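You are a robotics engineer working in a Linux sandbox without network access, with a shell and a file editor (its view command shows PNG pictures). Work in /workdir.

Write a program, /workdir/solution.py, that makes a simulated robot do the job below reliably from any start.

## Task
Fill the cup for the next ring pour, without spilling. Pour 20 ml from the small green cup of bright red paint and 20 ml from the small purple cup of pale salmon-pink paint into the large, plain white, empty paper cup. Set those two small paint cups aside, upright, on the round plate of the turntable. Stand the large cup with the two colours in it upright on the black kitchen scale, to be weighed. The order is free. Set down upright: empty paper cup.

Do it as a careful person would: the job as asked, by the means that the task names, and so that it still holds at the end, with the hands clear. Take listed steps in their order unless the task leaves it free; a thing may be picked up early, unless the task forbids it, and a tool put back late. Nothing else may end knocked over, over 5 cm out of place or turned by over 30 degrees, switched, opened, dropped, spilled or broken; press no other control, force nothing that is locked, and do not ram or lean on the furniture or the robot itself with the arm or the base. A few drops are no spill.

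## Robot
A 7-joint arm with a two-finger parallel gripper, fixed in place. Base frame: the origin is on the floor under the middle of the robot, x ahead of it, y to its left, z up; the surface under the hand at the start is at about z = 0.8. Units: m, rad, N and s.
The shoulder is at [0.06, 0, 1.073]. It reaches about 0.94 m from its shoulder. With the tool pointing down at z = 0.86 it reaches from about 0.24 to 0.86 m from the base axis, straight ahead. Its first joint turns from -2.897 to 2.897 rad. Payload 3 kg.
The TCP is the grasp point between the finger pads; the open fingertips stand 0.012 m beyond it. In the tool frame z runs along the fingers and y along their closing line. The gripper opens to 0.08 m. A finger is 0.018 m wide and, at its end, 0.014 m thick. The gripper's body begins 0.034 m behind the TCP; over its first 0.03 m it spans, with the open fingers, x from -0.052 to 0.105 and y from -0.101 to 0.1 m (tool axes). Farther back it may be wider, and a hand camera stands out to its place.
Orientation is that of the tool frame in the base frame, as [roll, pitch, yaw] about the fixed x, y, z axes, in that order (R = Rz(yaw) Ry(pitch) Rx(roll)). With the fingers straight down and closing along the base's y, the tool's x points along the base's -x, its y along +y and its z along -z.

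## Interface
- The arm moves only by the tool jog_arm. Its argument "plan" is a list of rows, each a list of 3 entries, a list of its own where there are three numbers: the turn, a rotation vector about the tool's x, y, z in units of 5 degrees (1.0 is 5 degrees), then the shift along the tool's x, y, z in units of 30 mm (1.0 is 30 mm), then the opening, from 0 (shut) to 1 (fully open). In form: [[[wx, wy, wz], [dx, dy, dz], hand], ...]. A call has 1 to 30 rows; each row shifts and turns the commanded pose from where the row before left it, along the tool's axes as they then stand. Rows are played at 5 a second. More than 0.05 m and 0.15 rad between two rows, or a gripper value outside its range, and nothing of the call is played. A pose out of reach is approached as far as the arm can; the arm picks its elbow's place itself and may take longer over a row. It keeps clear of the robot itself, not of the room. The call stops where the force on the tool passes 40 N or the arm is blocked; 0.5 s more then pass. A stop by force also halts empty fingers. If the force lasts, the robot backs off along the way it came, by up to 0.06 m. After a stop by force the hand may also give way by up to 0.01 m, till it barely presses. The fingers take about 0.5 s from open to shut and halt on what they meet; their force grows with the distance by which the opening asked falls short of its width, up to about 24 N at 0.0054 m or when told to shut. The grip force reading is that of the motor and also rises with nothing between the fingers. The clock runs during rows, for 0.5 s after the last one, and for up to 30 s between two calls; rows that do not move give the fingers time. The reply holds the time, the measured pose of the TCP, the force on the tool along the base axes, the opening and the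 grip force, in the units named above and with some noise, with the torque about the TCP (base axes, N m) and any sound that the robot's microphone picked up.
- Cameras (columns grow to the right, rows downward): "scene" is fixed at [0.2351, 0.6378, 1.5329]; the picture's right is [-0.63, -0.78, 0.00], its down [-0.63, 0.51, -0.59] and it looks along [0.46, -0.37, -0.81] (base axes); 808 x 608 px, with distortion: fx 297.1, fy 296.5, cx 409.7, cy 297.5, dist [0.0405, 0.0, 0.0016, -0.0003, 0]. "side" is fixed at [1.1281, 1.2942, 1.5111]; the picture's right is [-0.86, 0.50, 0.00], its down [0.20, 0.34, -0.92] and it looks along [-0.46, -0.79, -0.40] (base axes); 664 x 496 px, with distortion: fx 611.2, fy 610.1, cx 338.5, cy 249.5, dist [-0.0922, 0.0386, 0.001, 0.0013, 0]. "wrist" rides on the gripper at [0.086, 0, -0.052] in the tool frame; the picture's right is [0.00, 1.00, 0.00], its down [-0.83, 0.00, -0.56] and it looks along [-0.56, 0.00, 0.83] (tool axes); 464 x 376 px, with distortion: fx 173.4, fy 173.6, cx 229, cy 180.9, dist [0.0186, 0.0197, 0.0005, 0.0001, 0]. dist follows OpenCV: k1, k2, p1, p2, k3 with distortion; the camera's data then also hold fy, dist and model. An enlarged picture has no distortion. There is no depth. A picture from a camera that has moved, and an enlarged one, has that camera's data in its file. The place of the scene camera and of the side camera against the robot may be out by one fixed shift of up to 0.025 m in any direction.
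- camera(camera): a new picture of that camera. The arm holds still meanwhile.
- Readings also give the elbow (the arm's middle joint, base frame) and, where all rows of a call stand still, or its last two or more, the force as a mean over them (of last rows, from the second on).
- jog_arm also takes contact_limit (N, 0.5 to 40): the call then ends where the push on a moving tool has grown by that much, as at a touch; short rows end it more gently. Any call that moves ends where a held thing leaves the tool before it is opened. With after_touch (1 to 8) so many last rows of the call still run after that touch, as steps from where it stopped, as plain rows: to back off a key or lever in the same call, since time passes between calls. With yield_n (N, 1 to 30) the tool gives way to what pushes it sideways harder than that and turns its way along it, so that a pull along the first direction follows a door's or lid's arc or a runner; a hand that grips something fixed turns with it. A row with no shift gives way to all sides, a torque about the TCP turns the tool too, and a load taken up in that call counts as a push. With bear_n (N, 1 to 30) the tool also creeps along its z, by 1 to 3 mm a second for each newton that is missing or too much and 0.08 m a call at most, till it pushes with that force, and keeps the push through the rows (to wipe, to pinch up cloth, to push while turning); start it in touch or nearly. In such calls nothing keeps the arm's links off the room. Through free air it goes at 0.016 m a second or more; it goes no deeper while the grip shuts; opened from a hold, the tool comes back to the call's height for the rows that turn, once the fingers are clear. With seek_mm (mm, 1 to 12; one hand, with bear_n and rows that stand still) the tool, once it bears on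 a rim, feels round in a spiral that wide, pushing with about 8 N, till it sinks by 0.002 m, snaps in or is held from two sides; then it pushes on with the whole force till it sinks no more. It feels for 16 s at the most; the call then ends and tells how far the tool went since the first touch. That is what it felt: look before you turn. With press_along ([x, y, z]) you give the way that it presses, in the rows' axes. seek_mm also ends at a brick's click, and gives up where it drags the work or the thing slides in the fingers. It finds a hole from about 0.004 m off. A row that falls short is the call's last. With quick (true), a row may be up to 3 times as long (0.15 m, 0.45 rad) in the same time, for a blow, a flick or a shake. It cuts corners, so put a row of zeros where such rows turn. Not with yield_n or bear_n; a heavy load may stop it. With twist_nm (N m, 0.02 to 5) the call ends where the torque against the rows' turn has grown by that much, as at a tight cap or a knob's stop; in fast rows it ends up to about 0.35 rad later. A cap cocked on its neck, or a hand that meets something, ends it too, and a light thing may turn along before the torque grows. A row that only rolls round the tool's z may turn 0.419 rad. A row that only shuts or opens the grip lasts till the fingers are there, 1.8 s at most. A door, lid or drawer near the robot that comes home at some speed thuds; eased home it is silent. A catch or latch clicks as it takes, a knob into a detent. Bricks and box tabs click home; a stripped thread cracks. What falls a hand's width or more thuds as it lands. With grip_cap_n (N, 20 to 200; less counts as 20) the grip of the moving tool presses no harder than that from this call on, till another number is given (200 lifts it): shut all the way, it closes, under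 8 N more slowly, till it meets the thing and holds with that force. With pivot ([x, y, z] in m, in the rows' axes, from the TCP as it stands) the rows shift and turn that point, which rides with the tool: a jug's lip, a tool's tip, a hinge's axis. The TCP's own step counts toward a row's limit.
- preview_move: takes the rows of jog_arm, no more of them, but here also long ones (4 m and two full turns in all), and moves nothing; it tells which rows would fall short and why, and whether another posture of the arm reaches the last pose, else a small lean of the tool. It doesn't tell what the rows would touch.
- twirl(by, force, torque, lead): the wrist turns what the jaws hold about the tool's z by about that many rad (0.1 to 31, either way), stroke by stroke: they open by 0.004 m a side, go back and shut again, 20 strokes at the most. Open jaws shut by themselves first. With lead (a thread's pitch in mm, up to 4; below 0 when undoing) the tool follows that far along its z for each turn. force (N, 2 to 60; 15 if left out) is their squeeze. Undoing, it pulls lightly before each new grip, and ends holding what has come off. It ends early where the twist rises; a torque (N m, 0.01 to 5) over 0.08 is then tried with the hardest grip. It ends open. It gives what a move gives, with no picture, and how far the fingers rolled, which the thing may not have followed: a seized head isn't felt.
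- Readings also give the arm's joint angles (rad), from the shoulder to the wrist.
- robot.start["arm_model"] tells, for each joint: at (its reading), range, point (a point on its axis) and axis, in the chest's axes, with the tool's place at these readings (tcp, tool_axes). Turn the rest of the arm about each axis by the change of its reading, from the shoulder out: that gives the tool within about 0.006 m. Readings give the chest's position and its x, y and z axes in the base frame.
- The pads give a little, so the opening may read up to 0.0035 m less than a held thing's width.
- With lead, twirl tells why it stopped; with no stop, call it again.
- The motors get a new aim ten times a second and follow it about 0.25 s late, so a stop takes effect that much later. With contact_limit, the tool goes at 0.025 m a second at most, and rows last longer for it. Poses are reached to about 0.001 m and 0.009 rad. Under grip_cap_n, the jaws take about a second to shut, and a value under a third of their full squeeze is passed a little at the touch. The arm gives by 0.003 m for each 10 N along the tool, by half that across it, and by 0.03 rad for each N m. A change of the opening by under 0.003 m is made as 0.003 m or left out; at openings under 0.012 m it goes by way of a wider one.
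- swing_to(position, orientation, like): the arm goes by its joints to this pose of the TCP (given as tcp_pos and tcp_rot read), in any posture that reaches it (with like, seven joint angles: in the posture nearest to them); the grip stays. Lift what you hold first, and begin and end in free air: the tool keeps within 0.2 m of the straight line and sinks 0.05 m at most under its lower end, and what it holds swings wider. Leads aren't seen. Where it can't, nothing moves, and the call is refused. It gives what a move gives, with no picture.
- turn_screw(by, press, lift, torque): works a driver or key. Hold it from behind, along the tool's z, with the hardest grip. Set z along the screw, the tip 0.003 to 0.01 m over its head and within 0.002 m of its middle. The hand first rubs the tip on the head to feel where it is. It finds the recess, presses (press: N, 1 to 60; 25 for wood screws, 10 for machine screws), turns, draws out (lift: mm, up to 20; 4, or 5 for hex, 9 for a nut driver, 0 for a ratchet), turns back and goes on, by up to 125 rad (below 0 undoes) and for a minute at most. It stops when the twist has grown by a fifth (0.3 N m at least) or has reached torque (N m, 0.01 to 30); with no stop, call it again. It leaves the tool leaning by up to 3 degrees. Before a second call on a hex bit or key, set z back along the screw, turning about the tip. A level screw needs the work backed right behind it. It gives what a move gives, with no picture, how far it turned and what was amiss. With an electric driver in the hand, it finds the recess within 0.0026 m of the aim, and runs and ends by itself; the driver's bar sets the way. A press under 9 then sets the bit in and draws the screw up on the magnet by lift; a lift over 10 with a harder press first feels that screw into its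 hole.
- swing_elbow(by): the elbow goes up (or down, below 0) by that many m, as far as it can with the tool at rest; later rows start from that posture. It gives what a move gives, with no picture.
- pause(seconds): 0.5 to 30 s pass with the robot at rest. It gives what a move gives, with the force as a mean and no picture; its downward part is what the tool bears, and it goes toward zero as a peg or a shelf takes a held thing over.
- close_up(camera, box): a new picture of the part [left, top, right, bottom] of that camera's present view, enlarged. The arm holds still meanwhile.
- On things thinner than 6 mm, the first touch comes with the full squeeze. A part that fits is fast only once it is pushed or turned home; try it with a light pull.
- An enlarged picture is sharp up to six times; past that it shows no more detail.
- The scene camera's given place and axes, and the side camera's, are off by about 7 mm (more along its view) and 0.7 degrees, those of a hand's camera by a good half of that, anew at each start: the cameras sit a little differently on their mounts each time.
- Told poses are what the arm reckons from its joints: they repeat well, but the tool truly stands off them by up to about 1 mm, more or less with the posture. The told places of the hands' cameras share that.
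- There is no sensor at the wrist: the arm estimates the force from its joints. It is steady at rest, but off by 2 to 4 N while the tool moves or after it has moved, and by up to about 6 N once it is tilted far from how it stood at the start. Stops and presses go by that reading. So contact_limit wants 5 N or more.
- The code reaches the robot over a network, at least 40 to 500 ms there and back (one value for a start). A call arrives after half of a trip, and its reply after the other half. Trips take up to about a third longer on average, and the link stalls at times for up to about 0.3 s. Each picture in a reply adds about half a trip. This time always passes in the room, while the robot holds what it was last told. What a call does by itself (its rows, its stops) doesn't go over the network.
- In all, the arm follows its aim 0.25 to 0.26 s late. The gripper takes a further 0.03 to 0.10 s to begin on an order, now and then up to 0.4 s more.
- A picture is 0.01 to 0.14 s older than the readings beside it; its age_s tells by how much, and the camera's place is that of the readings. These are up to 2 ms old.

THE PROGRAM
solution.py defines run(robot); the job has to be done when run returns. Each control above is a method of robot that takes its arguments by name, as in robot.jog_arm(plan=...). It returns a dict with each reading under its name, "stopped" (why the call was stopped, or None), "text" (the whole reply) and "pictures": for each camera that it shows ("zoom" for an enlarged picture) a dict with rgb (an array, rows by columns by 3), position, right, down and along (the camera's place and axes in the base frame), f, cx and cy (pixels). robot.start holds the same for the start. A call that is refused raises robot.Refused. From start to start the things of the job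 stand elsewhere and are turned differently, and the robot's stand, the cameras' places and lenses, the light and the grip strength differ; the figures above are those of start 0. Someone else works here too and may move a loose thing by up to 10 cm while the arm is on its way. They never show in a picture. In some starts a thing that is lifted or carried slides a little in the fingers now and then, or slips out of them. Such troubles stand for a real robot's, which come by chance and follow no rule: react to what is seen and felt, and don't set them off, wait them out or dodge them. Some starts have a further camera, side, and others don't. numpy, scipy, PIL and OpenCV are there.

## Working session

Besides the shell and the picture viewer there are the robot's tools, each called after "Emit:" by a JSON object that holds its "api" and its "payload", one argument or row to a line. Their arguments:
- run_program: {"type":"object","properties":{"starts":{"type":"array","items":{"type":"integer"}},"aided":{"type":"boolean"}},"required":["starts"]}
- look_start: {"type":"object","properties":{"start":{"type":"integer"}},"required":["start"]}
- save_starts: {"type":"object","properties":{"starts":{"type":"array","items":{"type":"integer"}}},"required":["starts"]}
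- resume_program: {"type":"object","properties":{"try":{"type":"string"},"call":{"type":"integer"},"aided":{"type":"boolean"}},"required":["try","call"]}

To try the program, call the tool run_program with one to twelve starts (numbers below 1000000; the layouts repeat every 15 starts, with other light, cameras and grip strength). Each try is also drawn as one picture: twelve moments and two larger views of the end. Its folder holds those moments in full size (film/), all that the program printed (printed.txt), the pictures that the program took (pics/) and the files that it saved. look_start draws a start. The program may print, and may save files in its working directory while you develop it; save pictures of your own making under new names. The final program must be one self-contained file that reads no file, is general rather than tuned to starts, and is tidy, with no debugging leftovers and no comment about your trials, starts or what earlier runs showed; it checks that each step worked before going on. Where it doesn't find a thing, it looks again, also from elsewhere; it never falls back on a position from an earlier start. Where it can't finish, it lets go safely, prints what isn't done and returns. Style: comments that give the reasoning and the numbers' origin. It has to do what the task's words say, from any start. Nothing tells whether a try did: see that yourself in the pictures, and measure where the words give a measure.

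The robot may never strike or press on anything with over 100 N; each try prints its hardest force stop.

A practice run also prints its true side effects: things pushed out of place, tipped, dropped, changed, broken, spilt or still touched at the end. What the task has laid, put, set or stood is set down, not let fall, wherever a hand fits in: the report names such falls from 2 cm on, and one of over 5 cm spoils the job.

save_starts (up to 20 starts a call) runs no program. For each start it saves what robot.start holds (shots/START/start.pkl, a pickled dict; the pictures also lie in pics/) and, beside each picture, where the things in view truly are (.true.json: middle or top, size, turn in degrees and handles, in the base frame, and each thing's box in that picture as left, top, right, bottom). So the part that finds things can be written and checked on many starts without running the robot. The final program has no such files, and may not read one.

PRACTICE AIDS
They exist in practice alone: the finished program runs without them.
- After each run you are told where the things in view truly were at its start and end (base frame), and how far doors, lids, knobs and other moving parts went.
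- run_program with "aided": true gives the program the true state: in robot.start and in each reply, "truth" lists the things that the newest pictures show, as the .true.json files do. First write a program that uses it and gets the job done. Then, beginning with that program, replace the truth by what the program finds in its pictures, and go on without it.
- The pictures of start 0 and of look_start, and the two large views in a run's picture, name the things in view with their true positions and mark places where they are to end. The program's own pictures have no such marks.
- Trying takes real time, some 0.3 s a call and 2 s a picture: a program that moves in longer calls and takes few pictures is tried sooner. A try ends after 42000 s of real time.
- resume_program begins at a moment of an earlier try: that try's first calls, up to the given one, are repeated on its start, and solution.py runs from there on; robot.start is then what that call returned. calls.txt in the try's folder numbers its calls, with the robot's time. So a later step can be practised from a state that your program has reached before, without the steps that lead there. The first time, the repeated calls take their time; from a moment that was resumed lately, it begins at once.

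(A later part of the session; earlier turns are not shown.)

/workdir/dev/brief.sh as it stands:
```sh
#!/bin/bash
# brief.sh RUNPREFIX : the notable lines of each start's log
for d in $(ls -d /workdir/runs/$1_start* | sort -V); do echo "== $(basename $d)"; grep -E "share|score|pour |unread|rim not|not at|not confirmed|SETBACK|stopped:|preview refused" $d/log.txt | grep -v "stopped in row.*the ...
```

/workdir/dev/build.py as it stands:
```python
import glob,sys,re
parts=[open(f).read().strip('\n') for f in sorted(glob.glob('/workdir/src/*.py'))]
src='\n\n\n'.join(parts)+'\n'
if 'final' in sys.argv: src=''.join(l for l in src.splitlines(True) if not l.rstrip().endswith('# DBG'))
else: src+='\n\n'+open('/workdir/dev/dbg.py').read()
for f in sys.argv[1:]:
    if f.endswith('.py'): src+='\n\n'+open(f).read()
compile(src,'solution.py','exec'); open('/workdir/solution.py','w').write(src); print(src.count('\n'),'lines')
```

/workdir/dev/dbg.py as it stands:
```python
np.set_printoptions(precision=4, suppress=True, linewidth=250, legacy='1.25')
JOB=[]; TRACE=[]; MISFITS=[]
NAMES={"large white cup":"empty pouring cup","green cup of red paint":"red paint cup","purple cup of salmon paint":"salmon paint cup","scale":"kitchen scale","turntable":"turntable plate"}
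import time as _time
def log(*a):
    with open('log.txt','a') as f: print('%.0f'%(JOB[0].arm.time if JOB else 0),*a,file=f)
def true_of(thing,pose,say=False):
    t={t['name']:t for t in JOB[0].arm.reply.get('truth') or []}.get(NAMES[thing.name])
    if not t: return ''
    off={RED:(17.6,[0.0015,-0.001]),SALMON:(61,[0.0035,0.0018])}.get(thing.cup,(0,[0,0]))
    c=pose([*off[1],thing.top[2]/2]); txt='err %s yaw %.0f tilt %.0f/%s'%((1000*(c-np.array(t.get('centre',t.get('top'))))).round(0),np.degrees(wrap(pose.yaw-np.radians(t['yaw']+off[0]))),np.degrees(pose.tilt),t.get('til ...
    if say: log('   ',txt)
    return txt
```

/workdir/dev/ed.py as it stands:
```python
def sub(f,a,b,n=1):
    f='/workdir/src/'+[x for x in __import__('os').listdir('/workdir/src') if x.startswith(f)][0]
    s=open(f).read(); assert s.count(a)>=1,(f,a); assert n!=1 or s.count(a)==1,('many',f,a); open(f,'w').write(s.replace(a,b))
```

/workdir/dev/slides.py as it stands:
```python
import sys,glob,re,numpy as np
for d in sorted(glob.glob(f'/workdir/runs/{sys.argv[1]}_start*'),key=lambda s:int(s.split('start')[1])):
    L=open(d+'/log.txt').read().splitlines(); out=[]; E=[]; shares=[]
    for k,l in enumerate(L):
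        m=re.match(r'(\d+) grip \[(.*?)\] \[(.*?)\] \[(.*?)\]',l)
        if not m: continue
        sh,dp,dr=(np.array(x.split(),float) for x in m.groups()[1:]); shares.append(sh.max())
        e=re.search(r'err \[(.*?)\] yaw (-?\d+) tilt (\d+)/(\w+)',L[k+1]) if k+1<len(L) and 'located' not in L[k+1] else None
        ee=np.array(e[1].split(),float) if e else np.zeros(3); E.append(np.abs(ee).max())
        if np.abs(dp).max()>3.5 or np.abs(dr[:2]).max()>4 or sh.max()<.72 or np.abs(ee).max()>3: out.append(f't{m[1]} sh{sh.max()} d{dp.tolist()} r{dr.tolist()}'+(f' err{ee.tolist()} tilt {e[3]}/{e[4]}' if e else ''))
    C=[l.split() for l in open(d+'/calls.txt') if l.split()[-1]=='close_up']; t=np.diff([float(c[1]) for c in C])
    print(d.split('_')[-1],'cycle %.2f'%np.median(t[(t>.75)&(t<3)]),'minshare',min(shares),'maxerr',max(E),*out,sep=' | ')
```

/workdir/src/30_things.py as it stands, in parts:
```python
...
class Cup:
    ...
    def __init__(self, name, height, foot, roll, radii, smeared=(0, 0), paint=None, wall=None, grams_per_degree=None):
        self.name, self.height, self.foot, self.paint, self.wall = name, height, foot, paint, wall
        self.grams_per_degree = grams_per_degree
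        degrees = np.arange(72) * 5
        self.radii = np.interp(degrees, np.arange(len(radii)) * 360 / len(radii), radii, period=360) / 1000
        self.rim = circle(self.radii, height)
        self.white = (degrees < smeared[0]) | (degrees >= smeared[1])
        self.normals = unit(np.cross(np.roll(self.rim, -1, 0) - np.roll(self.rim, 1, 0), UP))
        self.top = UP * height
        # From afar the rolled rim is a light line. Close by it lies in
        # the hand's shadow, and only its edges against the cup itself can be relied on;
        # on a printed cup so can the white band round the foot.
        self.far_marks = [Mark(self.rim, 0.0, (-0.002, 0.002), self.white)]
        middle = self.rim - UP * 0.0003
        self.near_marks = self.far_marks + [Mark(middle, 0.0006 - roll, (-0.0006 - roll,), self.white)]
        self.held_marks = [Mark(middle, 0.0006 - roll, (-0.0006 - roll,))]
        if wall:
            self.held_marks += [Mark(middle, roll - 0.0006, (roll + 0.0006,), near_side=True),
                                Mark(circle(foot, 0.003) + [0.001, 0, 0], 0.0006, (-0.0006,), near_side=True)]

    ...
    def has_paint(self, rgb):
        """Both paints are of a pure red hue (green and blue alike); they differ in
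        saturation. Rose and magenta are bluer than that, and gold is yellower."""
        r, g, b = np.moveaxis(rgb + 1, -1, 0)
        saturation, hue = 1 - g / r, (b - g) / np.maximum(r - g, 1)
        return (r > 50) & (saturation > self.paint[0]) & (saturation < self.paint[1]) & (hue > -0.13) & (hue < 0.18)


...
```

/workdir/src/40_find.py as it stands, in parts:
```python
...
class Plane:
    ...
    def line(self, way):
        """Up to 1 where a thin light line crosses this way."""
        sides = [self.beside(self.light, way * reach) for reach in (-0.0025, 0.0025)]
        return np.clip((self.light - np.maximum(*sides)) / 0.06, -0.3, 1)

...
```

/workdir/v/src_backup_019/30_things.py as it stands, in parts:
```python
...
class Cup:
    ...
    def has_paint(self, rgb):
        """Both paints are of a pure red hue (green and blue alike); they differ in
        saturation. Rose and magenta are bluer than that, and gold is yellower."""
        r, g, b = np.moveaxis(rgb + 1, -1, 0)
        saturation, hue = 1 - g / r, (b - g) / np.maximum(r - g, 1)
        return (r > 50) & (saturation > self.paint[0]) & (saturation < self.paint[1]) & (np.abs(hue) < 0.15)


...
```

```bash
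cd /workdir && python3 - <<'EOF'
exec(open('/workdir/dev/ed.py').read())
sub('30','''(hue > -0.13) & (hue < 0.18)''','''(np.abs(hue) < 0.15)''')
sub('30','''        """Both paints are of a pure red hue (green and blue alike); they differ in
        saturation. Rose and magenta are bluer than that, and gold is yellower."""''','''        """Both paints are of a pure red hue (green and blue alike); they differ in
        saturation. Magenta is bluer and gold yellower. Rose comes close, so the
        cup's wall and the shape of its rim have to agree as well."""''')
sub('30','''        # From afar the rolled rim is a light line. Close by it lies in
        # the hand's shadow, and only its edges against the cup itself can be relied on;
        # on a printed cup so can the white band round the foot.''','''        # From afar the rolled rim is a light line. Close by it lies in the hand's shadow,
        # so its inner edge is used too. In the hand only edges against the cup itself
        # count: on a printed cup also the rim's outer edge and the band round the foot.''')
EOF
python3 dev/build.py
```

```text
1454 lines
```

Emit:
{"api": "run_program", "payload": {
  "starts": [20,21,22,23,24,25,26,27,28,29,30,31],
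  "aided": true
}}

```text
start 20: the program ran to its end; ended at 366 s after 365 calls; force stops 0; side effects: none; picture: runs/020_start20/film.png
truly, at the start (base frame, m): red paint cup middle [0.846, 0.129, 0.827], turned -11.0 degrees; empty pouring cup middle [0.466, 0.198, 0.842], turned -151.0 degrees; turntable plate top [0.4, 0.53, 0.87], turned -90.0 degrees; salmon paint cup middle [0.635, -0.086, 0.827], turned -172.0 degrees; kitchen scale pan top [0.418, -0.1, 0.818], turned -90.0 degrees; kitchen scale middle [0.4, -0.1, 0.809], turned -90.0 degrees
truly, at the end (base frame, m): red paint cup middle [0.461, 0.496, 0.898], turned 43.0 degrees; empty pouring cup middle [0.434, -0.102, 0.86], turned -176.0 degrees; turntable plate top [0.4, 0.53, 0.87], turned -90.0 degrees; salmon paint cup middle [0.363, 0.473, 0.898], turned 18.0 degrees; kitchen scale pan top [0.418, -0.1, 0.818], turned -90.0 degrees; kitchen scale middle [0.4, -0.1, 0.809], turned -90.0 degrees; kitchen scale tare button middle [0.314, -0.155, 0.819], slid to -0.0 (shut 0.0, open 0.002)
truly, parts that move: turntable turns from 0 (shut) to 360 (open) degrees: -0 at the start, -0.3 to -0 on the way, -0.3 at the end; kitchen scale tare button slides from 0 (shut) to 2 (open) mm: -0 at the start, -0 to -0 on the way, -0 at the end; airbrush trigger slides from 0 (shut) to 4 (open) mm: -0 at the start, -0 to -0 on the way, -0 at the end; second leg lock turns from 0 (shut) to 70 (open) degrees: -0 at the start, -0 to -0 on the way, -0 at the end; second tripod leg slides from 0 (shut) to 180 (open) mm: -0 at the start, -0 to -0 on the way, -0 at the end; torch gas knob turns from 0 (shut) to 120 (open) degrees: 0 at the start, 0 to 0 on the way, 0 at the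 end; torch ignition button slides from 0 (shut) to 5 (open) mm: -0 at the start, -0 to -0 on the way, -0 at the end
Setback: the green cup of red paint is no longer under the hand
Poured 25 g from the purple cup of salmon paint.
Poured 26 g from the green cup of red paint.

start 21: the program ran to its end; ended at 375 s after 338 calls; force stops 0; side effects: none; picture: runs/020_start21/film.png
truly, at the start (base frame, m): red paint cup middle [0.613, -0.261, 0.827], turned -141.0 degrees; empty pouring cup middle [0.325, -0.049, 0.842], turned 1.0 degrees; turntable plate top [0.693, 0.198, 0.87], turned -135.0 degrees; salmon paint cup middle [0.429, -0.356, 0.827], turned -130.0 degrees; kitchen scale pan top [0.26, -0.26, 0.818], turned -135.0 degrees; kitchen scale middle [0.248, -0.247, 0.809], turned -135.0 degrees
truly, at the end (base frame, m): red paint cup middle [0.66, 0.261, 0.898], turned 44.0 degrees; empty pouring cup middle [0.273, -0.271, 0.86], turned -11.0 degrees; turntable plate top [0.693, 0.198, 0.87], turned -135.0 degrees; salmon paint cup middle [0.635, 0.167, 0.898], turned -27.0 degrees; kitchen scale pan top [0.26, -0.26, 0.818], turned -135.0 degrees; kitchen scale middle [0.248, -0.247, 0.809], turned -135.0 degrees; kitchen scale tare button middle [0.148, -0.226, 0.819], slid to -0.0 (shut 0.0, open 0.002)
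truly, parts that move: turntable turns from 0 (shut) to 360 (open) degrees: -0 at the start, -0.1 to -0 on the way, -0.1 at the end; kitchen scale tare button slides from 0 (shut) to 2 (open) mm: -0 at the start, -0 to -0 on the way, -0 at the end; airbrush trigger slides from 0 (shut) to 4 (open) mm: -0 at the start, -0 to -0 on the way, -0 at the end; second leg lock turns from 0 (shut) to 70 (open) degrees: -0 at the start, -0 to -0 on the way, -0 at the end; second tripod leg slides from 0 (shut) to 180 (open) mm: -0 at the start, -0 to -0 on the way, -0 at the end; torch gas knob turns from 0 (shut) to 120 (open) degrees: 0 at the start, 0 to 0 on the way, 0 at the end
Poured 26 g from the purple cup of salmon paint.
Poured 27 g from the green cup of red paint.

start 22: the program ran to its end; ended at 408 s after 394 calls; force stops 0; side effects: none; picture: runs/020_start22/film.png
truly, at the start (base frame, m): red paint cup middle [0.864, 0.082, 0.827], turned 178.0 degrees; empty pouring cup middle [0.29, 0.204, 0.842], turned -72.0 degrees; turntable plate top [0.4, 0.58, 0.87], turned -90.0 degrees; salmon paint cup middle [0.57, 0.101, 0.827], turned -62.0 degrees; kitchen scale pan top [0.418, -0.05, 0.818], turned -90.0 degrees; turntable middle [0.4, 0.58, 0.866], turned to -0.0 degrees (shut 0.0, open 360.0)
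truly, at the end (base frame, m): red paint cup middle [0.462, 0.546, 0.898], turned 58.0 degrees; empty pouring cup middle [0.434, -0.05, 0.86], turned -107.0 degrees; turntable plate top [0.4, 0.58, 0.87], turned -90.0 degrees; salmon paint cup middle [0.364, 0.522, 0.898], turned 18.0 degrees; kitchen scale pan top [0.418, -0.05, 0.818], turned -90.0 degrees; kitchen scale middle [0.4, -0.05, 0.809], turned -90.0 degrees; kitchen scale tare button middle [0.314, -0.105, 0.819], slid to -0.0 (shut 0.0, open 0.002)
truly, parts that move: turntable turns from 0 (shut) to 360 (open) degrees: -0 at the start, -0 to 1 on the way, 0.5 at the end; kitchen scale tare button slides from 0 (shut) to 2 (open) mm: -0 at the start, -0 to -0 on the way, -0 at the end; airbrush trigger slides from 0 (shut) to 4 (open) mm: -0 at the start, -0 to -0 on the way, -0 at the end; torch gas knob turns from 0 (shut) to 120 (open) degrees: 0 at the start, 0 to 0 on the way, 0 at the end; second leg lock turns from 0 (shut) to 70 (open) degrees: -0 at the start, -0 to -0 on the way, -0 at the end; second tripod leg slides from 0 (shut) to 180 (open) mm: -0 at the start, -0 to -0 on the way, -0 at the end; camcorder turns from 0 (shut) to -70 (open) degrees: 0.1 at the start, 0.1 to 0.1 on the way, 0.1 at the end; first tripod leg slides from 0 (shut) to 180 (open) mm: -0 at the start, -0 to -0 on the way, -0 at the end
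Poured 25 g from the purple cup of salmon paint.
Poured 26 g from the green cup of red paint.

start 23: the program ran to its end; ended at 419 s after 402 calls; force stops 0; side effects: none; picture: runs/020_start23/film.png
truly, at the start (base frame, m): red paint cup middle [0.846, 0.121, 0.827], turned -173.0 degrees; empty pouring cup middle [0.574, 0.31, 0.842], turned 153.0 degrees; turntable plate top [0.4, 0.58, 0.87], turned -90.0 degrees; salmon paint cup middle [0.784, 0.052, 0.827], turned 91.0 degrees; kitchen scale pan top [0.418, -0.05, 0.818], turned -90.0 degrees; turntable middle [0.4, 0.58, 0.866], turned to -0.0 degrees (shut 0.0, open 360.0)
truly, at the end (base frame, m): red paint cup middle [0.461, 0.546, 0.898], turned 54.0 degrees; empty pouring cup middle [0.434, -0.052, 0.86], turned 126.0 degrees; turntable plate top [0.4, 0.58, 0.87], turned -90.0 degrees; salmon paint cup middle [0.363, 0.522, 0.898], turned 33.0 degrees; kitchen scale pan top [0.418, -0.05, 0.818], turned -90.0 degrees; kitchen scale middle [0.4, -0.05, 0.809], turned -90.0 degrees; kitchen scale tare button middle [0.314, -0.105, 0.819], slid to -0.0 (shut 0.0, open 0.002)
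truly, parts that move: turntable turns from 0 (shut) to 360 (open) degrees: -0 at the start, -0.9 to -0 on the way, -0 at the end; kitchen scale tare button slides from 0 (shut) to 2 (open) mm: -0 at the start, -0 to -0 on the way, -0 at the end; airbrush trigger slides from 0 (shut) to 4 (open) mm: -0 at the start, -0 to -0 on the way, -0 at the end; torch gas knob turns from 0 (shut) to 120 (open) degrees: 0 at the start, 0 to 0 on the way, 0 at the end; torch ignition button slides from 0 (shut) to 5 (open) mm: -0 at the start, -0 to -0 on the way, -0 at the end; second leg lock turns from 0 (shut) to 70 (open) degrees: -0 at the start, -0 to -0 on the way, -0 at the end; second tripod leg slides from 0 (shut) to 180 (open) mm: -0 at the start, -0 to -0 on the way, -0 at the end
Poured 25 g from the purple cup of salmon paint.
Poured 26 g from the green cup of red paint.

start 24: the program ran to its end; ended at 350 s after 345 calls; force stops 0; side effects: none; picture: runs/020_start24/film.png
truly, at the start (base frame, m): red paint cup middle [0.791, 0.15, 0.827], turned 154.0 degrees; empty pouring cup middle [0.261, 0.345, 0.842], turned 16.0 degrees; turntable plate top [0.35, 0.63, 0.87], turned -90.0 degrees; salmon paint cup middle [0.541, 0.041, 0.827], turned -159.0 degrees; kitchen scale pan top [0.368, 0.0, 0.818], turned -90.0 degrees; kitchen scale middle [0.35, 0.0, 0.809], turned -90.0 degrees; kitchen scale tare button middle [0.264, -0.055, 0.819], slid to -0.0 (shut 0.0, open 0.002)
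truly, at the end (base frame, m): red paint cup middle [0.412, 0.598, 0.898], turned 44.0 degrees; empty pouring cup middle [0.385, 0.001, 0.86], turned -28.0 degrees; turntable plate top [0.35, 0.63, 0.87], turned -90.0 degrees; salmon paint cup middle [0.316, 0.574, 0.898], turned 19.0 degrees; kitchen scale pan top [0.368, 0.0, 0.818], turned -90.0 degrees; kitchen scale middle [0.35, 0.0, 0.809], turned -90.0 degrees; kitchen scale tare button middle [0.264, -0.055, 0.819], slid to -0.0 (shut 0.0, open 0.002)
truly, parts that move: kitchen scale tare button slides from 0 (shut) to 2 (open) mm: -0 at the start, -0 to -0 on the way, -0 at the end; airbrush trigger slides from 0 (shut) to 4 (open) mm: -0 at the start, -0 to -0 on the way, -0 at the end; turntable turns from 0 (shut) to 360 (open) degrees: -0 at the start, -0 to 0.4 on the way, 0.4 at the end; second leg lock turns from 0 (shut) to 70 (open) degrees: -0 at the start, -0 to -0 on the way, -0 at the end; second tripod leg slides from 0 (shut) to 180 (open) mm: -0 at the start, -0 to -0 on the way, -0 at the end; torch gas knob turns from 0 (shut) to 120 (open) degrees: 0 at the start, 0 to 0 on the way, 0 at the end; camcorder turns from 0 (shut) to -70 (open) degrees: 0.1 at the start, 0.1 to 0.1 on the way, 0.1 at the end; record button slides from 0 (shut) to 2 (open) mm: -0 at the start, -0 to -0 on the way, -0 at the end
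Poured 25 g from the purple cup of salmon paint.
Poured 27 g from the green cup of red paint.

start 25: the program ran to its end; ended at 387 s after 348 calls; force stops 0; side effects: none; picture: runs/020_start25/film.png
truly, at the start (base frame, m): red paint cup middle [0.81, 0.067, 0.827], turned -108.0 degrees; empty pouring cup middle [0.631, 0.309, 0.842], turned 107.0 degrees; turntable plate top [0.35, 0.58, 0.87], turned -90.0 degrees; salmon paint cup middle [0.549, 0.137, 0.827], turned -156.0 degrees; kitchen scale pan top [0.368, -0.05, 0.818], turned -90.0 degrees; navy paint cup middle [0.632, 0.113, 0.827], turned -90.0 degrees; rose paint cup middle [0.711, 0.126, 0.827], turned -90.0 degrees; kitchen scale middle [0.35, -0.05, 0.809], turned -90.0 degrees; magenta paint cup middle [0.724, 0.194, 0.827], turned -90.0 degrees
truly, at the end (base frame, m): red paint cup middle [0.413, 0.545, 0.898], turned 43.0 degrees; empty pouring cup middle [0.383, -0.051, 0.86], turned 91.0 degrees; turntable plate top [0.35, 0.58, 0.87], turned -90.0 degrees; salmon paint cup middle [0.316, 0.522, 0.898], turned 14.0 degrees; kitchen scale pan top [0.368, -0.05, 0.818], turned -90.0 degrees; kitchen scale middle [0.35, -0.05, 0.809], turned -90.0 degrees; kitchen scale tare button middle [0.264, -0.105, 0.819], slid to -0.0 (shut 0.0, open 0.002)
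truly, parts that move: turntable turns from 0 (shut) to 360 (open) degrees: -0 at the start, -0.1 to -0 on the way, -0.1 at the end; kitchen scale tare button slides from 0 (shut) to 2 (open) mm: -0 at the start, -0 to -0 on the way, -0 at the end; airbrush trigger slides from 0 (shut) to 4 (open) mm: -0 at the start, -0 to -0 on the way, -0 at the end; torch gas knob turns from 0 (shut) to 120 (open) degrees: 0 at the start, 0 to 0 on the way, 0 at the end; torch ignition button slides from 0 (shut) to 5 (open) mm: -0 at the start, -0 to -0 on the way, -0 at the end; second leg lock turns from 0 (shut) to 70 (open) degrees: -0 at the start, -0 to -0 on the way, -0 at the end; second tripod leg slides from 0 (shut) to 180 (open) mm: -0 at the start, -0 to -0 on the way, -0 at the end; hair dryer switch slides from 0 (shut) to 14 (open) mm: -0 at the start, -0 to -0 on the way, -0 at the end
Poured 25 g from the purple cup of salmon paint.
Poured 27 g from the green cup of red paint.

start 26: the program ran to its end; ended at 595 s after 374 calls; force stops 0; side effects: none; picture: runs/020_start26/film.png
truly, at the start (base frame, m): red paint cup middle [0.812, 0.15, 0.827], turned -90.0 degrees; empty pouring cup middle [0.245, 0.301, 0.842], turned -80.0 degrees; turntable plate top [0.35, 0.53, 0.87], turned -90.0 degrees; salmon paint cup middle [0.524, 0.026, 0.827], turned 175.0 degrees; kitchen scale pan top [0.368, -0.1, 0.818], turned -90.0 degrees; navy paint cup middle [0.632, 0.063, 0.827], turned -90.0 degrees
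truly, at the end (base frame, m): red paint cup middle [0.413, 0.498, 0.898], turned 45.0 degrees; empty pouring cup middle [0.385, -0.1, 0.86], turned -139.0 degrees; turntable plate top [0.35, 0.53, 0.87], turned -91.0 degrees; salmon paint cup middle [0.314, 0.473, 0.898], turned 34.0 degrees; kitchen scale pan top [0.368, -0.1, 0.818], turned -90.0 degrees; kitchen scale middle [0.35, -0.1, 0.809], turned -90.0 degrees; kitchen scale tare button middle [0.264, -0.155, 0.819], slid to -0.0 (shut 0.0, open 0.002)
truly, parts that move: turntable turns from 0 (shut) to 360 (open) degrees: -0 at the start, -0.6 to -0 on the way, -0.6 at the end; kitchen scale tare button slides from 0 (shut) to 2 (open) mm: -0 at the start, -0 to -0 on the way, -0 at the end; airbrush trigger slides from 0 (shut) to 4 (open) mm: -0 at the start, -0 to -0 on the way, -0 at the end; second leg lock turns from 0 (shut) to 70 (open) degrees: -0 at the start, -0 to -0 on the way, -0 at the end; torch gas knob turns from 0 (shut) to 120 (open) degrees: 0 at the start, 0 to 0 on the way, 0 at the end; torch ignition button slides from 0 (shut) to 5 (open) mm: -0 at the start, -0 to -0 on the way, -0 at the end; second tripod leg slides from 0 (shut) to 180 (open) mm: -0 at the start, -0 to -0 on the way, -0 at the end
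Poured 26 g from the purple cup of salmon paint.
Poured 25 g from the green cup of red paint.

start 27: the program ran to its end; ended at 332 s after 357 calls; force stops 0; side effects: none; picture: runs/020_start27/film.png
truly, at the start (base frame, m): red paint cup middle [0.786, 0.167, 0.827], turned 9.0 degrees; empty pouring cup middle [0.425, 0.44, 0.842], turned 108.0 degrees; turntable plate top [0.35, 0.63, 0.87], turned -90.0 degrees; salmon paint cup middle [0.529, 0.143, 0.827], turned -117.0 degrees; kitchen scale pan top [0.368, 0.0, 0.818], turned -90.0 degrees; navy paint cup middle [0.632, 0.163, 0.827], turned -90.0 degrees; kitchen scale middle [0.35, 0.0, 0.809], turned -90.0 degrees; rose paint cup middle [0.711, 0.176, 0.827], turned -90.0 degrees; magenta paint cup middle [0.724, 0.244, 0.827], turned -90.0 degrees; wet painting middle [0.768, -0.079, 0.826], turned -96.0 degrees; airbrush trigger middle [0.593, -0.185, 0.807], slid to -0.0 (shut 0.0, open 0.004); airbrush middle [0.56, -0.191, 0.806], turned 82.0 degrees; kitchen scale tare button middle [0.264, -0.055, 0.819], slid to -0.0 (shut 0.0, open 0.002)
truly, at the end (base frame, m): red paint cup middle [0.41, 0.598, 0.898], turned 59.0 degrees; empty pouring cup middle [0.384, -0.001, 0.86], turned 79.0 degrees; turntable plate top [0.35, 0.63, 0.87], turned -90.0 degrees; salmon paint cup middle [0.314, 0.574, 0.898], turned 34.0 degrees; kitchen scale pan top [0.368, 0.0, 0.818], turned -90.0 degrees; kitchen scale middle [0.35, 0.0, 0.809], turned -90.0 degrees; kitchen scale tare button middle [0.264, -0.055, 0.819], slid to -0.0 (shut 0.0, open 0.002)
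truly, parts that move: airbrush trigger slides from 0 (shut) to 4 (open) mm: -0 at the start, -0 to -0 on the way, -0 at the end; kitchen scale tare button slides from 0 (shut) to 2 (open) mm: -0 at the start, -0 to -0 on the way, -0 at the end; turntable turns from 0 (shut) to 360 (open) degrees: -0 at the start, -0 to 0.1 on the way, 0.1 at the end; torch gas knob turns from 0 (shut) to 120 (open) degrees: 0 at the start, 0 to 0 on the way, 0 at the end; second leg lock turns from 0 (shut) to 70 (open) degrees: -0 at the start, -0 to -0 on the way, -0 at the end; torch ignition button slides from 0 (shut) to 5 (open) mm: -0 at the start, -0 to -0 on the way, -0 at the end; second tripod leg slides from 0 (shut) to 180 (open) mm: -0 at the start, -0 to -0 on the way, -0 at the end
Poured 26 g from the purple cup of salmon paint.
Poured 28 g from the green cup of red paint.

start 28: the program ran to its end; ended at 473 s after 429 calls; force stops 0; side effects: none; picture: runs/020_start28/film.png
truly, at the start (base frame, m): red paint cup middle [0.847, 0.067, 0.827], turned -129.0 degrees; empty pouring cup middle [0.5, 0.276, 0.842], turned 158.0 degrees; turntable plate top [0.4, 0.58, 0.87], turned -90.0 degrees; salmon paint cup middle [0.557, -0.031, 0.827], turned -170.0 degrees; kitchen scale pan top [0.418, -0.05, 0.818], turned -90.0 degrees
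truly, at the end (base frame, m): red paint cup middle [0.463, 0.548, 0.898], turned 43.0 degrees; empty pouring cup middle [0.435, -0.05, 0.86], turned 127.0 degrees; turntable plate top [0.4, 0.58, 0.87], turned -90.0 degrees; salmon paint cup middle [0.364, 0.525, 0.898], turned 19.0 degrees; kitchen scale pan top [0.418, -0.05, 0.818], turned -90.0 degrees; kitchen scale middle [0.4, -0.05, 0.809], turned -90.0 degrees; kitchen scale tare button middle [0.314, -0.105, 0.819], slid to -0.0 (shut 0.0, open 0.002)
truly, parts that move: turntable turns from 0 (shut) to 360 (open) degrees: -0 at the start, -0.5 to 0.1 on the way, 0 at the end; kitchen scale tare button slides from 0 (shut) to 2 (open) mm: -0 at the start, -0 to -0 on the way, -0 at the end; airbrush trigger slides from 0 (shut) to 4 (open) mm: -0 at the start, -0 to -0 on the way, -0 at the end; torch gas knob turns from 0 (shut) to 120 (open) degrees: 0 at the start, 0 to 0 on the way, 0 at the end; second leg lock turns from 0 (shut) to 70 (open) degrees: -0 at the start, -0 to -0 on the way, -0 at the end; second tripod leg slides from 0 (shut) to 180 (open) mm: -0 at the start, -0 to -0 on the way, -0 at the end; first tripod leg slides from 0 (shut) to 180 (open) mm: -0 at the start, -0 to -0 on the way, -0 at the end
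Poured 26 g from the purple cup of salmon paint.
Poured 29 g from the green cup of red paint.

start 29: the program ran to its end; ended at 454 s after 419 calls; force stops 0; side effects: none; picture: runs/020_start29/film.png
truly, at the start (base frame, m): red paint cup middle [0.812, 0.2, 0.827], turned -90.0 degrees; empty pouring cup middle [0.447, 0.229, 0.842], turned -144.0 degrees; turntable plate top [0.35, 0.58, 0.87], turned -90.0 degrees; salmon paint cup middle [0.711, 0.056, 0.827], turned -92.0 degrees; kitchen scale pan top [0.368, -0.05, 0.818], turned -90.0 degrees; kitchen scale middle [0.35, -0.05, 0.809], turned -90.0 degrees
truly, at the end (base frame, m): red paint cup middle [0.412, 0.55, 0.898], turned 45.0 degrees; empty pouring cup middle [0.384, -0.051, 0.86], turned -150.0 degrees; turntable plate top [0.35, 0.58, 0.87], turned -90.0 degrees; salmon paint cup middle [0.314, 0.525, 0.898], turned 34.0 degrees; kitchen scale pan top [0.368, -0.05, 0.818], turned -90.0 degrees; kitchen scale middle [0.35, -0.05, 0.809], turned -90.0 degrees; kitchen scale tare button middle [0.264, -0.105, 0.819], slid to -0.0 (shut 0.0, open 0.002)
truly, parts that move: turntable turns from 0 (shut) to 360 (open) degrees: -0 at the start, -0.2 to 0.1 on the way, 0.1 at the end; kitchen scale tare button slides from 0 (shut) to 2 (open) mm: -0 at the start, -0 to -0 on the way, -0 at the end; airbrush trigger slides from 0 (shut) to 4 (open) mm: -0 at the start, -0 to -0 on the way, -0 at the end; torch gas knob turns from 0 (shut) to 120 (open) degrees: 0 at the start, 0 to 0 on the way, 0 at the end; second leg lock turns from 0 (shut) to 70 (open) degrees: -0 at the start, -0 to -0 on the way, -0 at the end; second tripod leg slides from 0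 (shut) to 180 (open) mm: -0 at the start, -0 to -0 on the way, -0 at the end; torch ignition button slides from 0 (shut) to 5 (open) mm: -0 at the start, -0 to -0 on the way, -0 at the end
Setback: the large white cup is no longer under the hand
Setback: the pour from the purple cup of salmon paint is unfinished
Poured 25 g from the purple cup of salmon paint.
Poured 26 g from the green cup of red paint.

start 30: the program ran to its end; ended at 496 s after 381 calls; force stops 0; side effects: none; picture: runs/020_start30/film.png
truly, at the start (base frame, m): red paint cup middle [0.911, 0.15, 0.827], turned -90.0 degrees; empty pouring cup middle [0.595, 0.201, 0.842], turned 87.0 degrees; turntable plate top [0.45, 0.53, 0.87], turned -90.0 degrees; salmon paint cup middle [0.603, 0.068, 0.827], turned -59.0 degrees; kitchen scale pan top [0.468, -0.1, 0.818], turned -90.0 degrees; turntable middle [0.45, 0.53, 0.866], turned to -0.0 degrees (shut 0.0, open 360.0); turntable base middle [0.45, 0.53, 0.826], turned -90.0 degrees
truly, at the end (base frame, m): red paint cup middle [0.511, 0.496, 0.898], turned 46.0 degrees; empty pouring cup middle [0.484, -0.101, 0.86], turned 71.0 degrees; turntable plate top [0.45, 0.53, 0.87], turned -91.0 degrees; salmon paint cup middle [0.413, 0.474, 0.898], turned 17.0 degrees; kitchen scale pan top [0.468, -0.1, 0.818], turned -90.0 degrees; kitchen scale middle [0.45, -0.1, 0.809], turned -90.0 degrees; kitchen scale tare button middle [0.364, -0.155, 0.819], slid to -0.0 (shut 0.0, open 0.002)
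truly, parts that move: turntable turns from 0 (shut) to 360 (open) degrees: -0 at the start, -0.8 to 1.1 on the way, -0.6 at the end; kitchen scale tare button slides from 0 (shut) to 2 (open) mm: -0 at the start, -0 to -0 on the way, -0 at the end; torch gas knob turns from 0 (shut) to 120 (open) degrees: 0 at the start, 0 to 0 on the way, 0 at the end; second leg lock turns from 0 (shut) to 70 (open) degrees: -0 at the start, -0 to -0 on the way, -0 at the end; airbrush trigger slides from 0 (shut) to 4 (open) mm: -0 at the start, -0 to -0 on the way, -0 at the end; second tripod leg slides from 0 (shut) to 180 (open) mm: -0 at the start, -0 to -0 on the way, -0 at the end
Poured 26 g from the purple cup of salmon paint.
Poured 26 g from the green cup of red paint.

start 31: the program ran to its end; ended at 488 s after 490 calls; force stops 0; side effects: none; picture: runs/020_start31/film.png
truly, at the start (base frame, m): red paint cup middle [0.812, 0.25, 0.827], turned -90.0 degrees; empty pouring cup middle [0.476, 0.355, 0.842], turned -65.0 degrees; turntable plate top [0.35, 0.63, 0.87], turned -90.0 degrees; salmon paint cup middle [0.556, 0.177, 0.827], turned 157.0 degrees; kitchen scale pan top [0.368, 0.0, 0.818], turned -90.0 degrees; kitchen scale middle [0.35, 0.0, 0.809], turned -90.0 degrees; kitchen scale tare button middle [0.264, -0.055, 0.819], slid to -0.0 (shut 0.0, open 0.002)
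truly, at the end (base frame, m): red paint cup middle [0.414, 0.597, 0.898], turned 43.0 degrees; empty pouring cup middle [0.383, -0.002, 0.86], turned -93.0 degrees; turntable plate top [0.35, 0.63, 0.87], turned -90.0 degrees; salmon paint cup middle [0.314, 0.573, 0.898], turned 35.0 degrees; kitchen scale pan top [0.368, 0.0, 0.818], turned -90.0 degrees; kitchen scale middle [0.35, 0.0, 0.809], turned -90.0 degrees; kitchen scale tare button middle [0.264, -0.055, 0.819], slid to -0.0 (shut 0.0, open 0.002)
truly, parts that move: kitchen scale tare button slides from 0 (shut) to 2 (open) mm: -0 at the start, -0 to -0 on the way, -0 at the end; airbrush trigger slides from 0 (shut) to 4 (open) mm: -0 at the start, -0 to -0 on the way, -0 at the end; turntable turns from 0 (shut) to 360 (open) degrees: -0 at the start, -0 to 0.1 on the way, 0 at the end; torch gas knob turns from 0 (shut) to 120 (open) degrees: 0 at the start, 0 to 0 on the way, 0 at the end; second leg lock turns from 0 (shut) to 70 (open) degrees: -0 at the start, -0 to -0 on the way, -0 at the end; torch ignition button slides from 0 (shut) to 5 (open) mm: -0 at the start, -0 to -0 on the way, -0 at the end; second tripod leg slides from 0 (shut) to 180 (open) mm: -0 at the start, -0 to -0 on the way, -0 at the end
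Poured 25 g from the purple cup of salmon paint.
Poured 27 g from the green cup of red paint.
```

```bash
cd /workdir; dev/brief.sh 020; python3 dev/slides.py 020; grep -h "pour " runs/020_start28/log.txt runs/020_start27/log.txt | cut -c1-600
```

```text
== 020_start20
132 scale score 0.78979105|183 pour 8 .. 55.3:31 56.0:33 56.7:34 [cycle 1.0 rate 1.5 level 34.2 left 0.8] -> 33 worst 0.049 2.09|233 share 0.47|233 SETBACK the green is no longer under the hand|255 share 0.54|272 scale score 0.75719994|319 pour 33 .. 58.3:55 59.6:57 60.9:59 [cycle 1.0 rate 1.7 level 58.7 left 0.9] -> 59 worst 0.046 2.43|364 scale score 0.752724|
== 020_start21
138 scale score 0.7390411|196 pour 9 .. 56.6:33 57.4:35 58.3:36 [cycle 1.2 rate 1.2 level 36.2 left 0.2] -> 35 worst 0.039 2.98|268 scale score 0.7584982|315 unreadable [(62,0.149,1.34)]|315 unreadable [(63,0.152,1.32)]|322 pour 35 14.0:35 16.0:35 18.0:35 20.0:35 22.0:35 24.0:35 26.0:35 28.0:35 30.0:35 32.0:35 34.0:35 36.0:35 38.0:35 40.0:35 42.0:35 44.0:38 45.6:36 47.6:39 49.1|372 scale score 0.7839567|
== 020_start22
180 pour 8 .. 55.3:32 56.0:33 56.7:34 [cycle 1.0 rate 1.4 level 34.4 left 0.8] -> 33 worst 0.042 2.39|240 share 0.51|360 pour 33 .. 58.3:55 59.6:58 60.9:60 [cycle 1.0 rate 2.4 level 60.0 left -0.1] -> 59 worst 0.047 1.79|
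== 020_start23
194 pour 8 .. 55.7:32 56.3:34 57.0:35 [cycle 0.9 rate 1.4 level 34.9 left 0.5] -> 33 worst 0.044 2.54|209 plate score 0.6939039|372 pour 34 .. 58.4:57 59.6:59 60.8:61 [cycle 0.9 rate 1.9 level 60.9 left 0.2] -> 60 worst 0.051 2.15|
== 020_start24
128 scale score 0.7867504|176 pour 8 .. 55.1:31 55.9:32 56.6:34 [cycle 1.0 rate 1.6 level 33.9 left 0.9] -> 33 worst 0.044 2.38|257 scale score 0.7978948|304 pour 33 .. 58.3:55 59.7:57 61.0:59 [cycle 1.0 rate 2.1 level 59.0 left 0.5] -> 60 worst 0.058 1.94|
== 020_start25
206 pour 8 .. 55.8:31 56.6:33 57.4:35 [cycle 1.2 rate 1.3 level 34.5 left 0.7] -> 33 worst 0.042 2.75|337 pour 33 .. 57.9:55 59.5:57 61.0:60 [cycle 1.2 rate 1.8 level 59.8 left 0.1] -> 60 worst 0.056 1.79|
== 020_start26
333 pour 8 .. 54.7:29 56.2:33 57.6:35 [cycle 2.0 rate 1.3 level 35.0 left -0.2] -> 34 worst 0.046 2.03|493 unreadable [(58,0.089,1.15)]|493 unreadable [(59,0.085,1.18)]|500 unreadable [(59,0.09,1.09)]|500 unreadable [(59,0.079,1.18)]|504 unreadable [(59,0.081,1.15)]|504 unreadable [(59,0.079,1.17)]|504 pour 34 14.0:34 16.0:34 18.0:34 20.0:34 22.0:34 24.0:34 26.0:34 28.0:34 30.0:34 32.0:34 34.0:34 36.0:34 38.0:34 40.0:38 42.7:40 45.5:42 48.2:45 51.0:48 53.7|527 unreadable [(59,0.084,1.11)]|527 unreadable [(59,0.083,1.13)]|534 pour 34 -> 59 worst 0.084 1.11|591 scale score 0.76858693|
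== 020_start27
172 pour 8 .. 55.7:32 56.4:33 57.0:35 [cycle 0.9 rate 1.4 level 34.5 left 0.7] -> 34 worst 0.052 2.41|285 pour 34 .. 60.3:59 61.5:60 62.7:63 [cycle 0.9 rate 2.0 level 62.4 left -0.6] -> 62 worst 0.059 1.51|330 scale score 0.7791837|
== 020_start28
243 pour 8 .. 55.4:32 56.2:34 57.0:35 [cycle 1.1 rate 1.4 level 35.2 left 0.1] -> 34 worst 0.043 2.45|376 scale score 0.76400185|425 pour 34 .. 60.7:57 62.1:59 63.5:61 [cycle 1.1 rate 1.7 level 60.8 left 0.2] -> 63 worst 0.057 1.74|471 scale score 0.7579139|
== 020_start29
69 share 0.06|69 SETBACK the large white cup is no longer under the hand|79 score large white cup 0.0|160 scale score 0.7890668|164 SETBACK the pour from the purple is unfinished|278 pour 8 .. 55.4:32 56.2:33 57.0:35 [cycle 1.1 rate 1.4 level 34.9 left 0.3] -> 33 worst 0.058 2.26|404 pour 33 .. 58.3:55 59.8:57 61.2:60 [cycle 1.1 rate 2.0 level 59.5 left 0.3] -> 59 worst 0.066 1.46|
== 020_start30
152 scale score 0.794468|214 pour 8 .. 54.6:30 55.6:32 56.7:34 [cycle 1.5 rate 1.4 level 34.0 left 0.8] -> 34 worst 0.049 2.47|383 scale score 0.7517405|442 pour 34 .. 57.3:55 59.1:57 60.9:60 [cycle 1.5 rate 1.9 level 60.1 left 0.3] -> 60 worst 0.053 1.95|494 scale score 0.76021695|
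== 020_start31
187 pour 8 .. 55.1:32 55.7:33 56.4:34 [cycle 0.9 rate 1.4 level 34.3 left 0.9] -> 33 worst 0.047 2.64|249 rim not seen in hand 0.0464|286 score green 0.49|286 not at green [0.316 0.693 0.87 ]|325 score green 0.45|325 not at green [0.314 0.692 0.87 ]|442 pour 33 .. 59.1:57 60.3:58 61.5:60 [cycle 0.9 rate 1.6 level 59.8 left 0.4] -> 60 worst 0.054 2.02|
start20 | cycle 1.00 | minshare | 0.7 | maxerr | 2.0 | t261 sh0.7 d[-2.3, 0.9, 0.7] r[-1.3, -0.2, -1.4] err[-2.0, 2.0, -0.0] tilt 1/0 | t267 sh0.72 d[-1.1, -1.5, 11.4] r[0.8, 1.1, 5.8] err[1.0, -0.0, -2.0] tilt 1/1
start21 | cycle 1.30 | minshare | 0.64 | maxerr | 3.0 | t273 sh0.64 d[1.7, -0.7, -0.8] r[-0.5, 0.3, 0.9] err[0.0, 1.0, 0.0] tilt 1/1
start22 | cycle 1.00 | minshare | 0.74 | maxerr | 3.0
start23 | cycle 1.00 | minshare | 0.78 | maxerr | 3.0
start24 | cycle 1.00 | minshare | 0.75 | maxerr | 2.0
start25 | cycle 1.20 | minshare | 0.78 | maxerr | 5.0 | t141 sh0.95 d[2.0, 0.8, -0.6] r[-0.3, -0.0, -0.9] err[-0.0, 5.0, 1.0] tilt 0/1 | t146 sh0.92 d[-0.9, 0.1, 0.6] r[0.0, -0.0, -0.0] err[-1.0, 5.0, 0.0] tilt 0/1 | t156 sh0.85 d[1.0, 1.1, -0.6] r[0.1, -0.2, 0.0] err[-4.0, 2.0, 1.0] tilt 1/1 | t161 sh0.93 d[-4.1, -0.8, 1.3] r[-0.6, -0.8, -1.2] err[-0.0, 0.0, -0.0] tilt 1/1 | t272 sh0.81 d[-3.9, -0.3, 1.6] r[0.3, 0.5, 0.6] err[-0.0, 1.0, -1.0] tilt 1/0
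start26 | cycle 2.10 | minshare | 0.73 | maxerr | 3.0 | t180 sh0.97 d[-4.4, -0.2, 2.2] r[-0.0, -1.7, 1.7] err[-2.0, -2.0, -0.0] tilt 2/0 | t416 sh0.8 d[-4.0, -0.9, 2.1] r[-0.2, 0.6, -0.1] err[-1.0, -1.0, -2.0] tilt 1/1
start27 | cycle 0.90 | minshare | 0.73 | maxerr | 4.0 | t228 sh0.73 d[-0.3, 0.4, 0.3] r[-0.8, 0.5, 3.2] err[-4.0, 1.0, 0.0] tilt 1/0
start28 | cycle 1.10 | minshare | 0.75 | maxerr | 4.0 | t129 sh0.82 d[1.0, -3.9, -0.1] r[-2.0, -0.7, -2.4] err[1.0, 1.0, 1.0] tilt 2/0 | t195 sh0.81 d[-2.3, 0.8, 1.2] r[1.5, 0.4, -3.7] err[4.0, -1.0, -2.0] tilt 2/2
start29 | cycle 1.10 | minshare | 0.75 | maxerr | 4.0 | t155 sh0.83 d[-1.0, -0.2, 0.1] r[0.7, -0.1, 1.9] err[0.0, -4.0, -0.0] tilt 1/1
start30 | cycle 1.50 | minshare | 0.76 | maxerr | 3.0
start31 | cycle 1.00 | minshare | 0.54 | maxerr | 4.0 | t125 sh0.84 d[-0.0, -1.1, 0.4] r[1.1, -0.8, -4.3] err[-1.0, 4.0, 0.0] tilt 2/0 | t249 sh0.58 d[0.5, -1.1, -0.4] r[-2.4, 0.4, 2.3] | t249 sh0.54 d[0.4, -1.1, -0.1] r[-2.0, 0.6, 2.2] | t255 sh0.68 d[-2.9, -2.4, 1.1] r[-1.5, -0.3, -3.3] err[0.0, -0.0, -1.0] tilt 1/2
243 pour 8 14.0:8 16.0:8 18.0:8 20.0:8 22.0:8 24.0:8 26.0:8 28.0:8 30.0:8 32.0:8 34.0:8 36.0:8 38.0:8 40.0:8 42.0:8 44.0:8 46.0:10 46.8:14 47.6:16 48.4:18 49.1:20 49.9:22 50.7:24 51.5:25 52.3:27 53.1:28 53.9:29 54.6:31 55.4:32 56.2:34 57.0:35 [cycle 1.1 rate 1.4 level 35.2 left 0.1] -> 34 worst 0.043 2.45
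425 pour 34 14.0:34 16.0:34 18.0:34 20.0:34 22.0:34 24.0:34 26.0:34 28.0:34 30.0:34 32.0:34 34.0:35 36.0:34 38.0:35 40.0:35 42.0:36 43.4:37 44.9:39 46.3:40 47.7:42 49.2:43 50.6:45 52.0:47 53.5:48 54.9:50 56.3:51 57.8:54 59.2:55 60.7:57 62.1:59 63.5:61 [cycle 1.1 rate 1.7 level 60.8 left 0.2] -> 63 worst 0.057 1.74
172 pour 8 14.0:8 16.0:8 18.0:8 20.0:8 22.0:8 24.0:8 26.0:8 28.0:8 30.0:8 32.0:8 34.0:8 36.0:8 38.0:8 40.0:8 42.0:8 44.0:8 46.0:9 48.0:12 48.6:15 49.3:18 49.9:20 50.6:22 51.2:24 51.9:25 52.5:26 53.1:27 53.8:28 54.4:30 55.1:31 55.7:32 56.4:33 57.0:35 [cycle 0.9 rate 1.4 level 34.5 left 0.7] -> 34 worst 0.052 2.41
285 pour 34 14.0:34 16.0:34 18.0:34 20.0:34 22.0:34 24.0:34 26.0:34 28.0:34 30.0:34 32.0:34 34.0:34 36.0:34 38.0:37 39.2:38 40.3:39 41.5:40 42.7:41 43.9:42 45.0:43 46.2:43 47.4:45 48.6:45 49.7:46 50.9:47 52.1:48 53.3:50 54.4:52 55.6:53 56.8:55 58.0:56 59.1:57 60.3:59 61.5:60 62.7:63 [cycle 0.9 rate 2.0 level 62.4 left -0.6] -> 62 worst 0.059 1.51
```

```bash
cd /workdir && cut -c1-260 runs/020_start29/log.txt | sed -n 1,200p | grep -v "^[0-9]* grip\|    err" | tail -50
```

```text
81 located large white cup [0.3854 0.1761 0.8   ] 3 err [-1. -1.  0.] yaw 147 tilt 0/0
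88 grasps 25 [(0.0719, 0.026, [-0.1, -0.14, -0.0]), (0.0376, 0.026, [0.3, -0.14, 0.0])]
93 hover [-0.4  0.1  0. ]
99 shut 0.0042 17.8 [-0.2, -1.9, -0.6]
107 located scale [ 0.3498 -0.0516  0.818 ] 0 err [-0. -2.  9.] yaw 90 tilt 0/0
116 stopped: stopped in row 15: the force on the tool changed by as much as was asked; the commanded pose now lies on the row's line, as far along as the tool got [-2.3, -1.6, 3.6] [ 0.3679 -0.0172  0.8899] 0.0042
116 down True [-0.3  0.1  0.4] [-2.3, -1.6, 3.6]
126 located large white cup [ 0.3837 -0.0525  0.818 ] 2 err [-0. -1.  0.] yaw 152 tilt 0/0
129 located purple cup of salmon paint [0.7053 0.0529 0.8   ] -31 err [-2. -3.  1.] yaw 0 tilt 0/0
136 grasps 118 [(0.008, 0.062, [-0.96, -0.0, -0.1]), (0.0158, 0.065, [-1.14, -0.0, -0.1])]
144 hover [-0.   0.8  0. ]
150 shut 0.0462 16.9 [-0.4, -0.3, 2.6]
160 scale score 0.7890668
160 located scale [ 0.3498 -0.0513  0.818 ] 0 err [-0. -1.  9.] yaw 90 tilt 0/0
164 located large white cup [ 0.3835 -0.0522  0.818 ] -4 err [-1. -1.  0.] yaw 146 tilt 0/0
164 pours [(0.3, 65), (0.29, 60), (0.29, 70), (0.28, 55)]
164 SETBACK the pour from the purple cup of salmon paint is unfinished
174 located turntable [0.35   0.5813 0.87  ] 0 err [-0.  1.  0.] yaw 90 tilt 0/None
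184 stopped: stopped in row 16: the force on the tool changed by as much as was asked; the commanded pose now lies on the row's line, as far along as the tool got [-0.7, -1.1, 0.6] [0.3166 0.5212 0.9095] 0.0462
184 down True [ 0.3 -0.1  0.3] [-0.7, -1.1, 0.6]
193 located purple cup of salmon paint [0.3171 0.5191 0.87  ] 96 err [ 2. -2. -0.] yaw -0 tilt 0/0
196 located purple cup of salmon paint [0.3171 0.519  0.87  ] 96 err [ 2. -2. -0.] yaw -0 tilt 0/0
203 grasps 126 [(0.0207, 0.063, [0.56, 0.0, -0.1]), (0.0215, 0.065, [0.73, -0.0, -0.1])]
208 hover [-0. -0.  0.]
214 shut 0.0474 17.3 [-0.5, -0.3, 0.0]
225 located scale [ 0.35   -0.0515  0.818 ] 0 err [ 0. -1.  9.] yaw 90 tilt 0/0
230 located large white cup [ 0.3834 -0.0523  0.818 ] 4 err [-1. -1.  0.] yaw 154 tilt 0/0
230 pours [(0.07, 35), (0.06, 30), (0.05, -45), (0.04, -50)]
278 pour 8 14.0:8 16.0:8 18.0:8 20.0:8 22.0:8 24.0:8 26.0:8 28.0:8 30.0:8 32.0:8 34.0:8 36.0:8 38.0:8 40.0:8 42.0:8 44.0:8 46.0:10 46.8:13 47.6:15 48.4:17 49.1:20 49.9:21 50.7:23 51.5:25 52.3:26 53.1:27 53.9:29 54.6:30 55.4:32 56.2:33 57.0:35 [cycle 1.1 rate 1
295 located turntable [0.35   0.5813 0.87  ] 0 err [-0.  1.  0.] yaw 90 tilt 0/None
304 stopped: stopped in row 16: the force on the tool changed by as much as was asked; the commanded pose now lies on the row's line, as far along as the tool got [-0.7, -1.3, 0.4] [0.3165 0.5195 0.9106] 0.047
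304 down True [0.4 0.6 0.4] [-0.7, -1.3, 0.4]
313 located purple cup of salmon paint [0.3175 0.5196 0.87  ] 95 err [ 2. -2. -0.] yaw -0 tilt 0/0
318 located green cup of red paint [0.8111 0.2005 0.8   ] -72 err [-1. -1.  1.] yaw -0 tilt 0/0
325 grasps 108 [(0.0071, 0.066, [-1.35, -0.0, -0.05]), (0.0081, 0.066, [-1.35, -0.0, -0.1])]
336 hover [-0.2  1.8  0. ]
342 shut 0.0493 17.6 [-0.7, -1.5, 0.1]
354 located scale [ 0.3499 -0.0517  0.818 ] 0 err [-0. -2.  9.] yaw 90 tilt 0/0
359 located large white cup [ 0.3835 -0.0522  0.818 ] -4 err [-0. -1.  0.] yaw 146 tilt 0/0
359 pours [(0.09, -45), (0.07, -40), (0.07, -50), (0.05, -55)]
404 pour 33 14.0:33 16.0:33 18.0:33 20.0:33 22.0:33 24.0:33 26.0:33 28.0:33 30.0:33 32.0:33 34.0:33 36.0:33 38.0:34 40.0:34 42.0:34 44.0:38 45.4:38 46.9:40 48.3:42 49.7:43 51.2:45 52.6:47 54.0:49 55.5:51 56.9:53 58.3:55 59.8:57 61.2:60 [cycle 1.1 rate 2.0 leve
420 located turntable [0.35   0.5813 0.87  ] 0 err [-0.  1.  0.] yaw 90 tilt 0/None
422 located purple cup of salmon paint [0.3171 0.5199 0.87  ] 95 err [ 2. -2. -0.] yaw -0 tilt 0/0
434 stopped: stopped in row 18: the force on the tool changed by as much as was asked; the commanded pose now lies on the row's line, as far along as the tool got [0.0, -1.1, 0.8] [0.41   0.5467 0.9101] 0.0493
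434 down True [-0.2  0.3 -0.4] [0.0, -1.1, 0.8]
442 located green cup of red paint [0.4092 0.5468 0.87  ] 63 err [-1. -2. -0.] yaw 0 tilt 0/0
444 located green cup of red paint [0.4093 0.5468 0.87  ] 63 err [-1. -2. -0.] yaw 0 tilt 0/0
446 located purple cup of salmon paint [0.3176 0.5193 0.87  ] 95 err [ 1. -2. -0.] yaw 0 tilt 0/0
452 located scale [ 0.3499 -0.0517  0.818 ] 0 err [-0. -2.  9.] yaw 90 tilt 0/0
454 located large white cup [ 0.3834 -0.0525  0.818 ] 3 err [-1. -1.  0.] yaw 153 tilt 0/0
```

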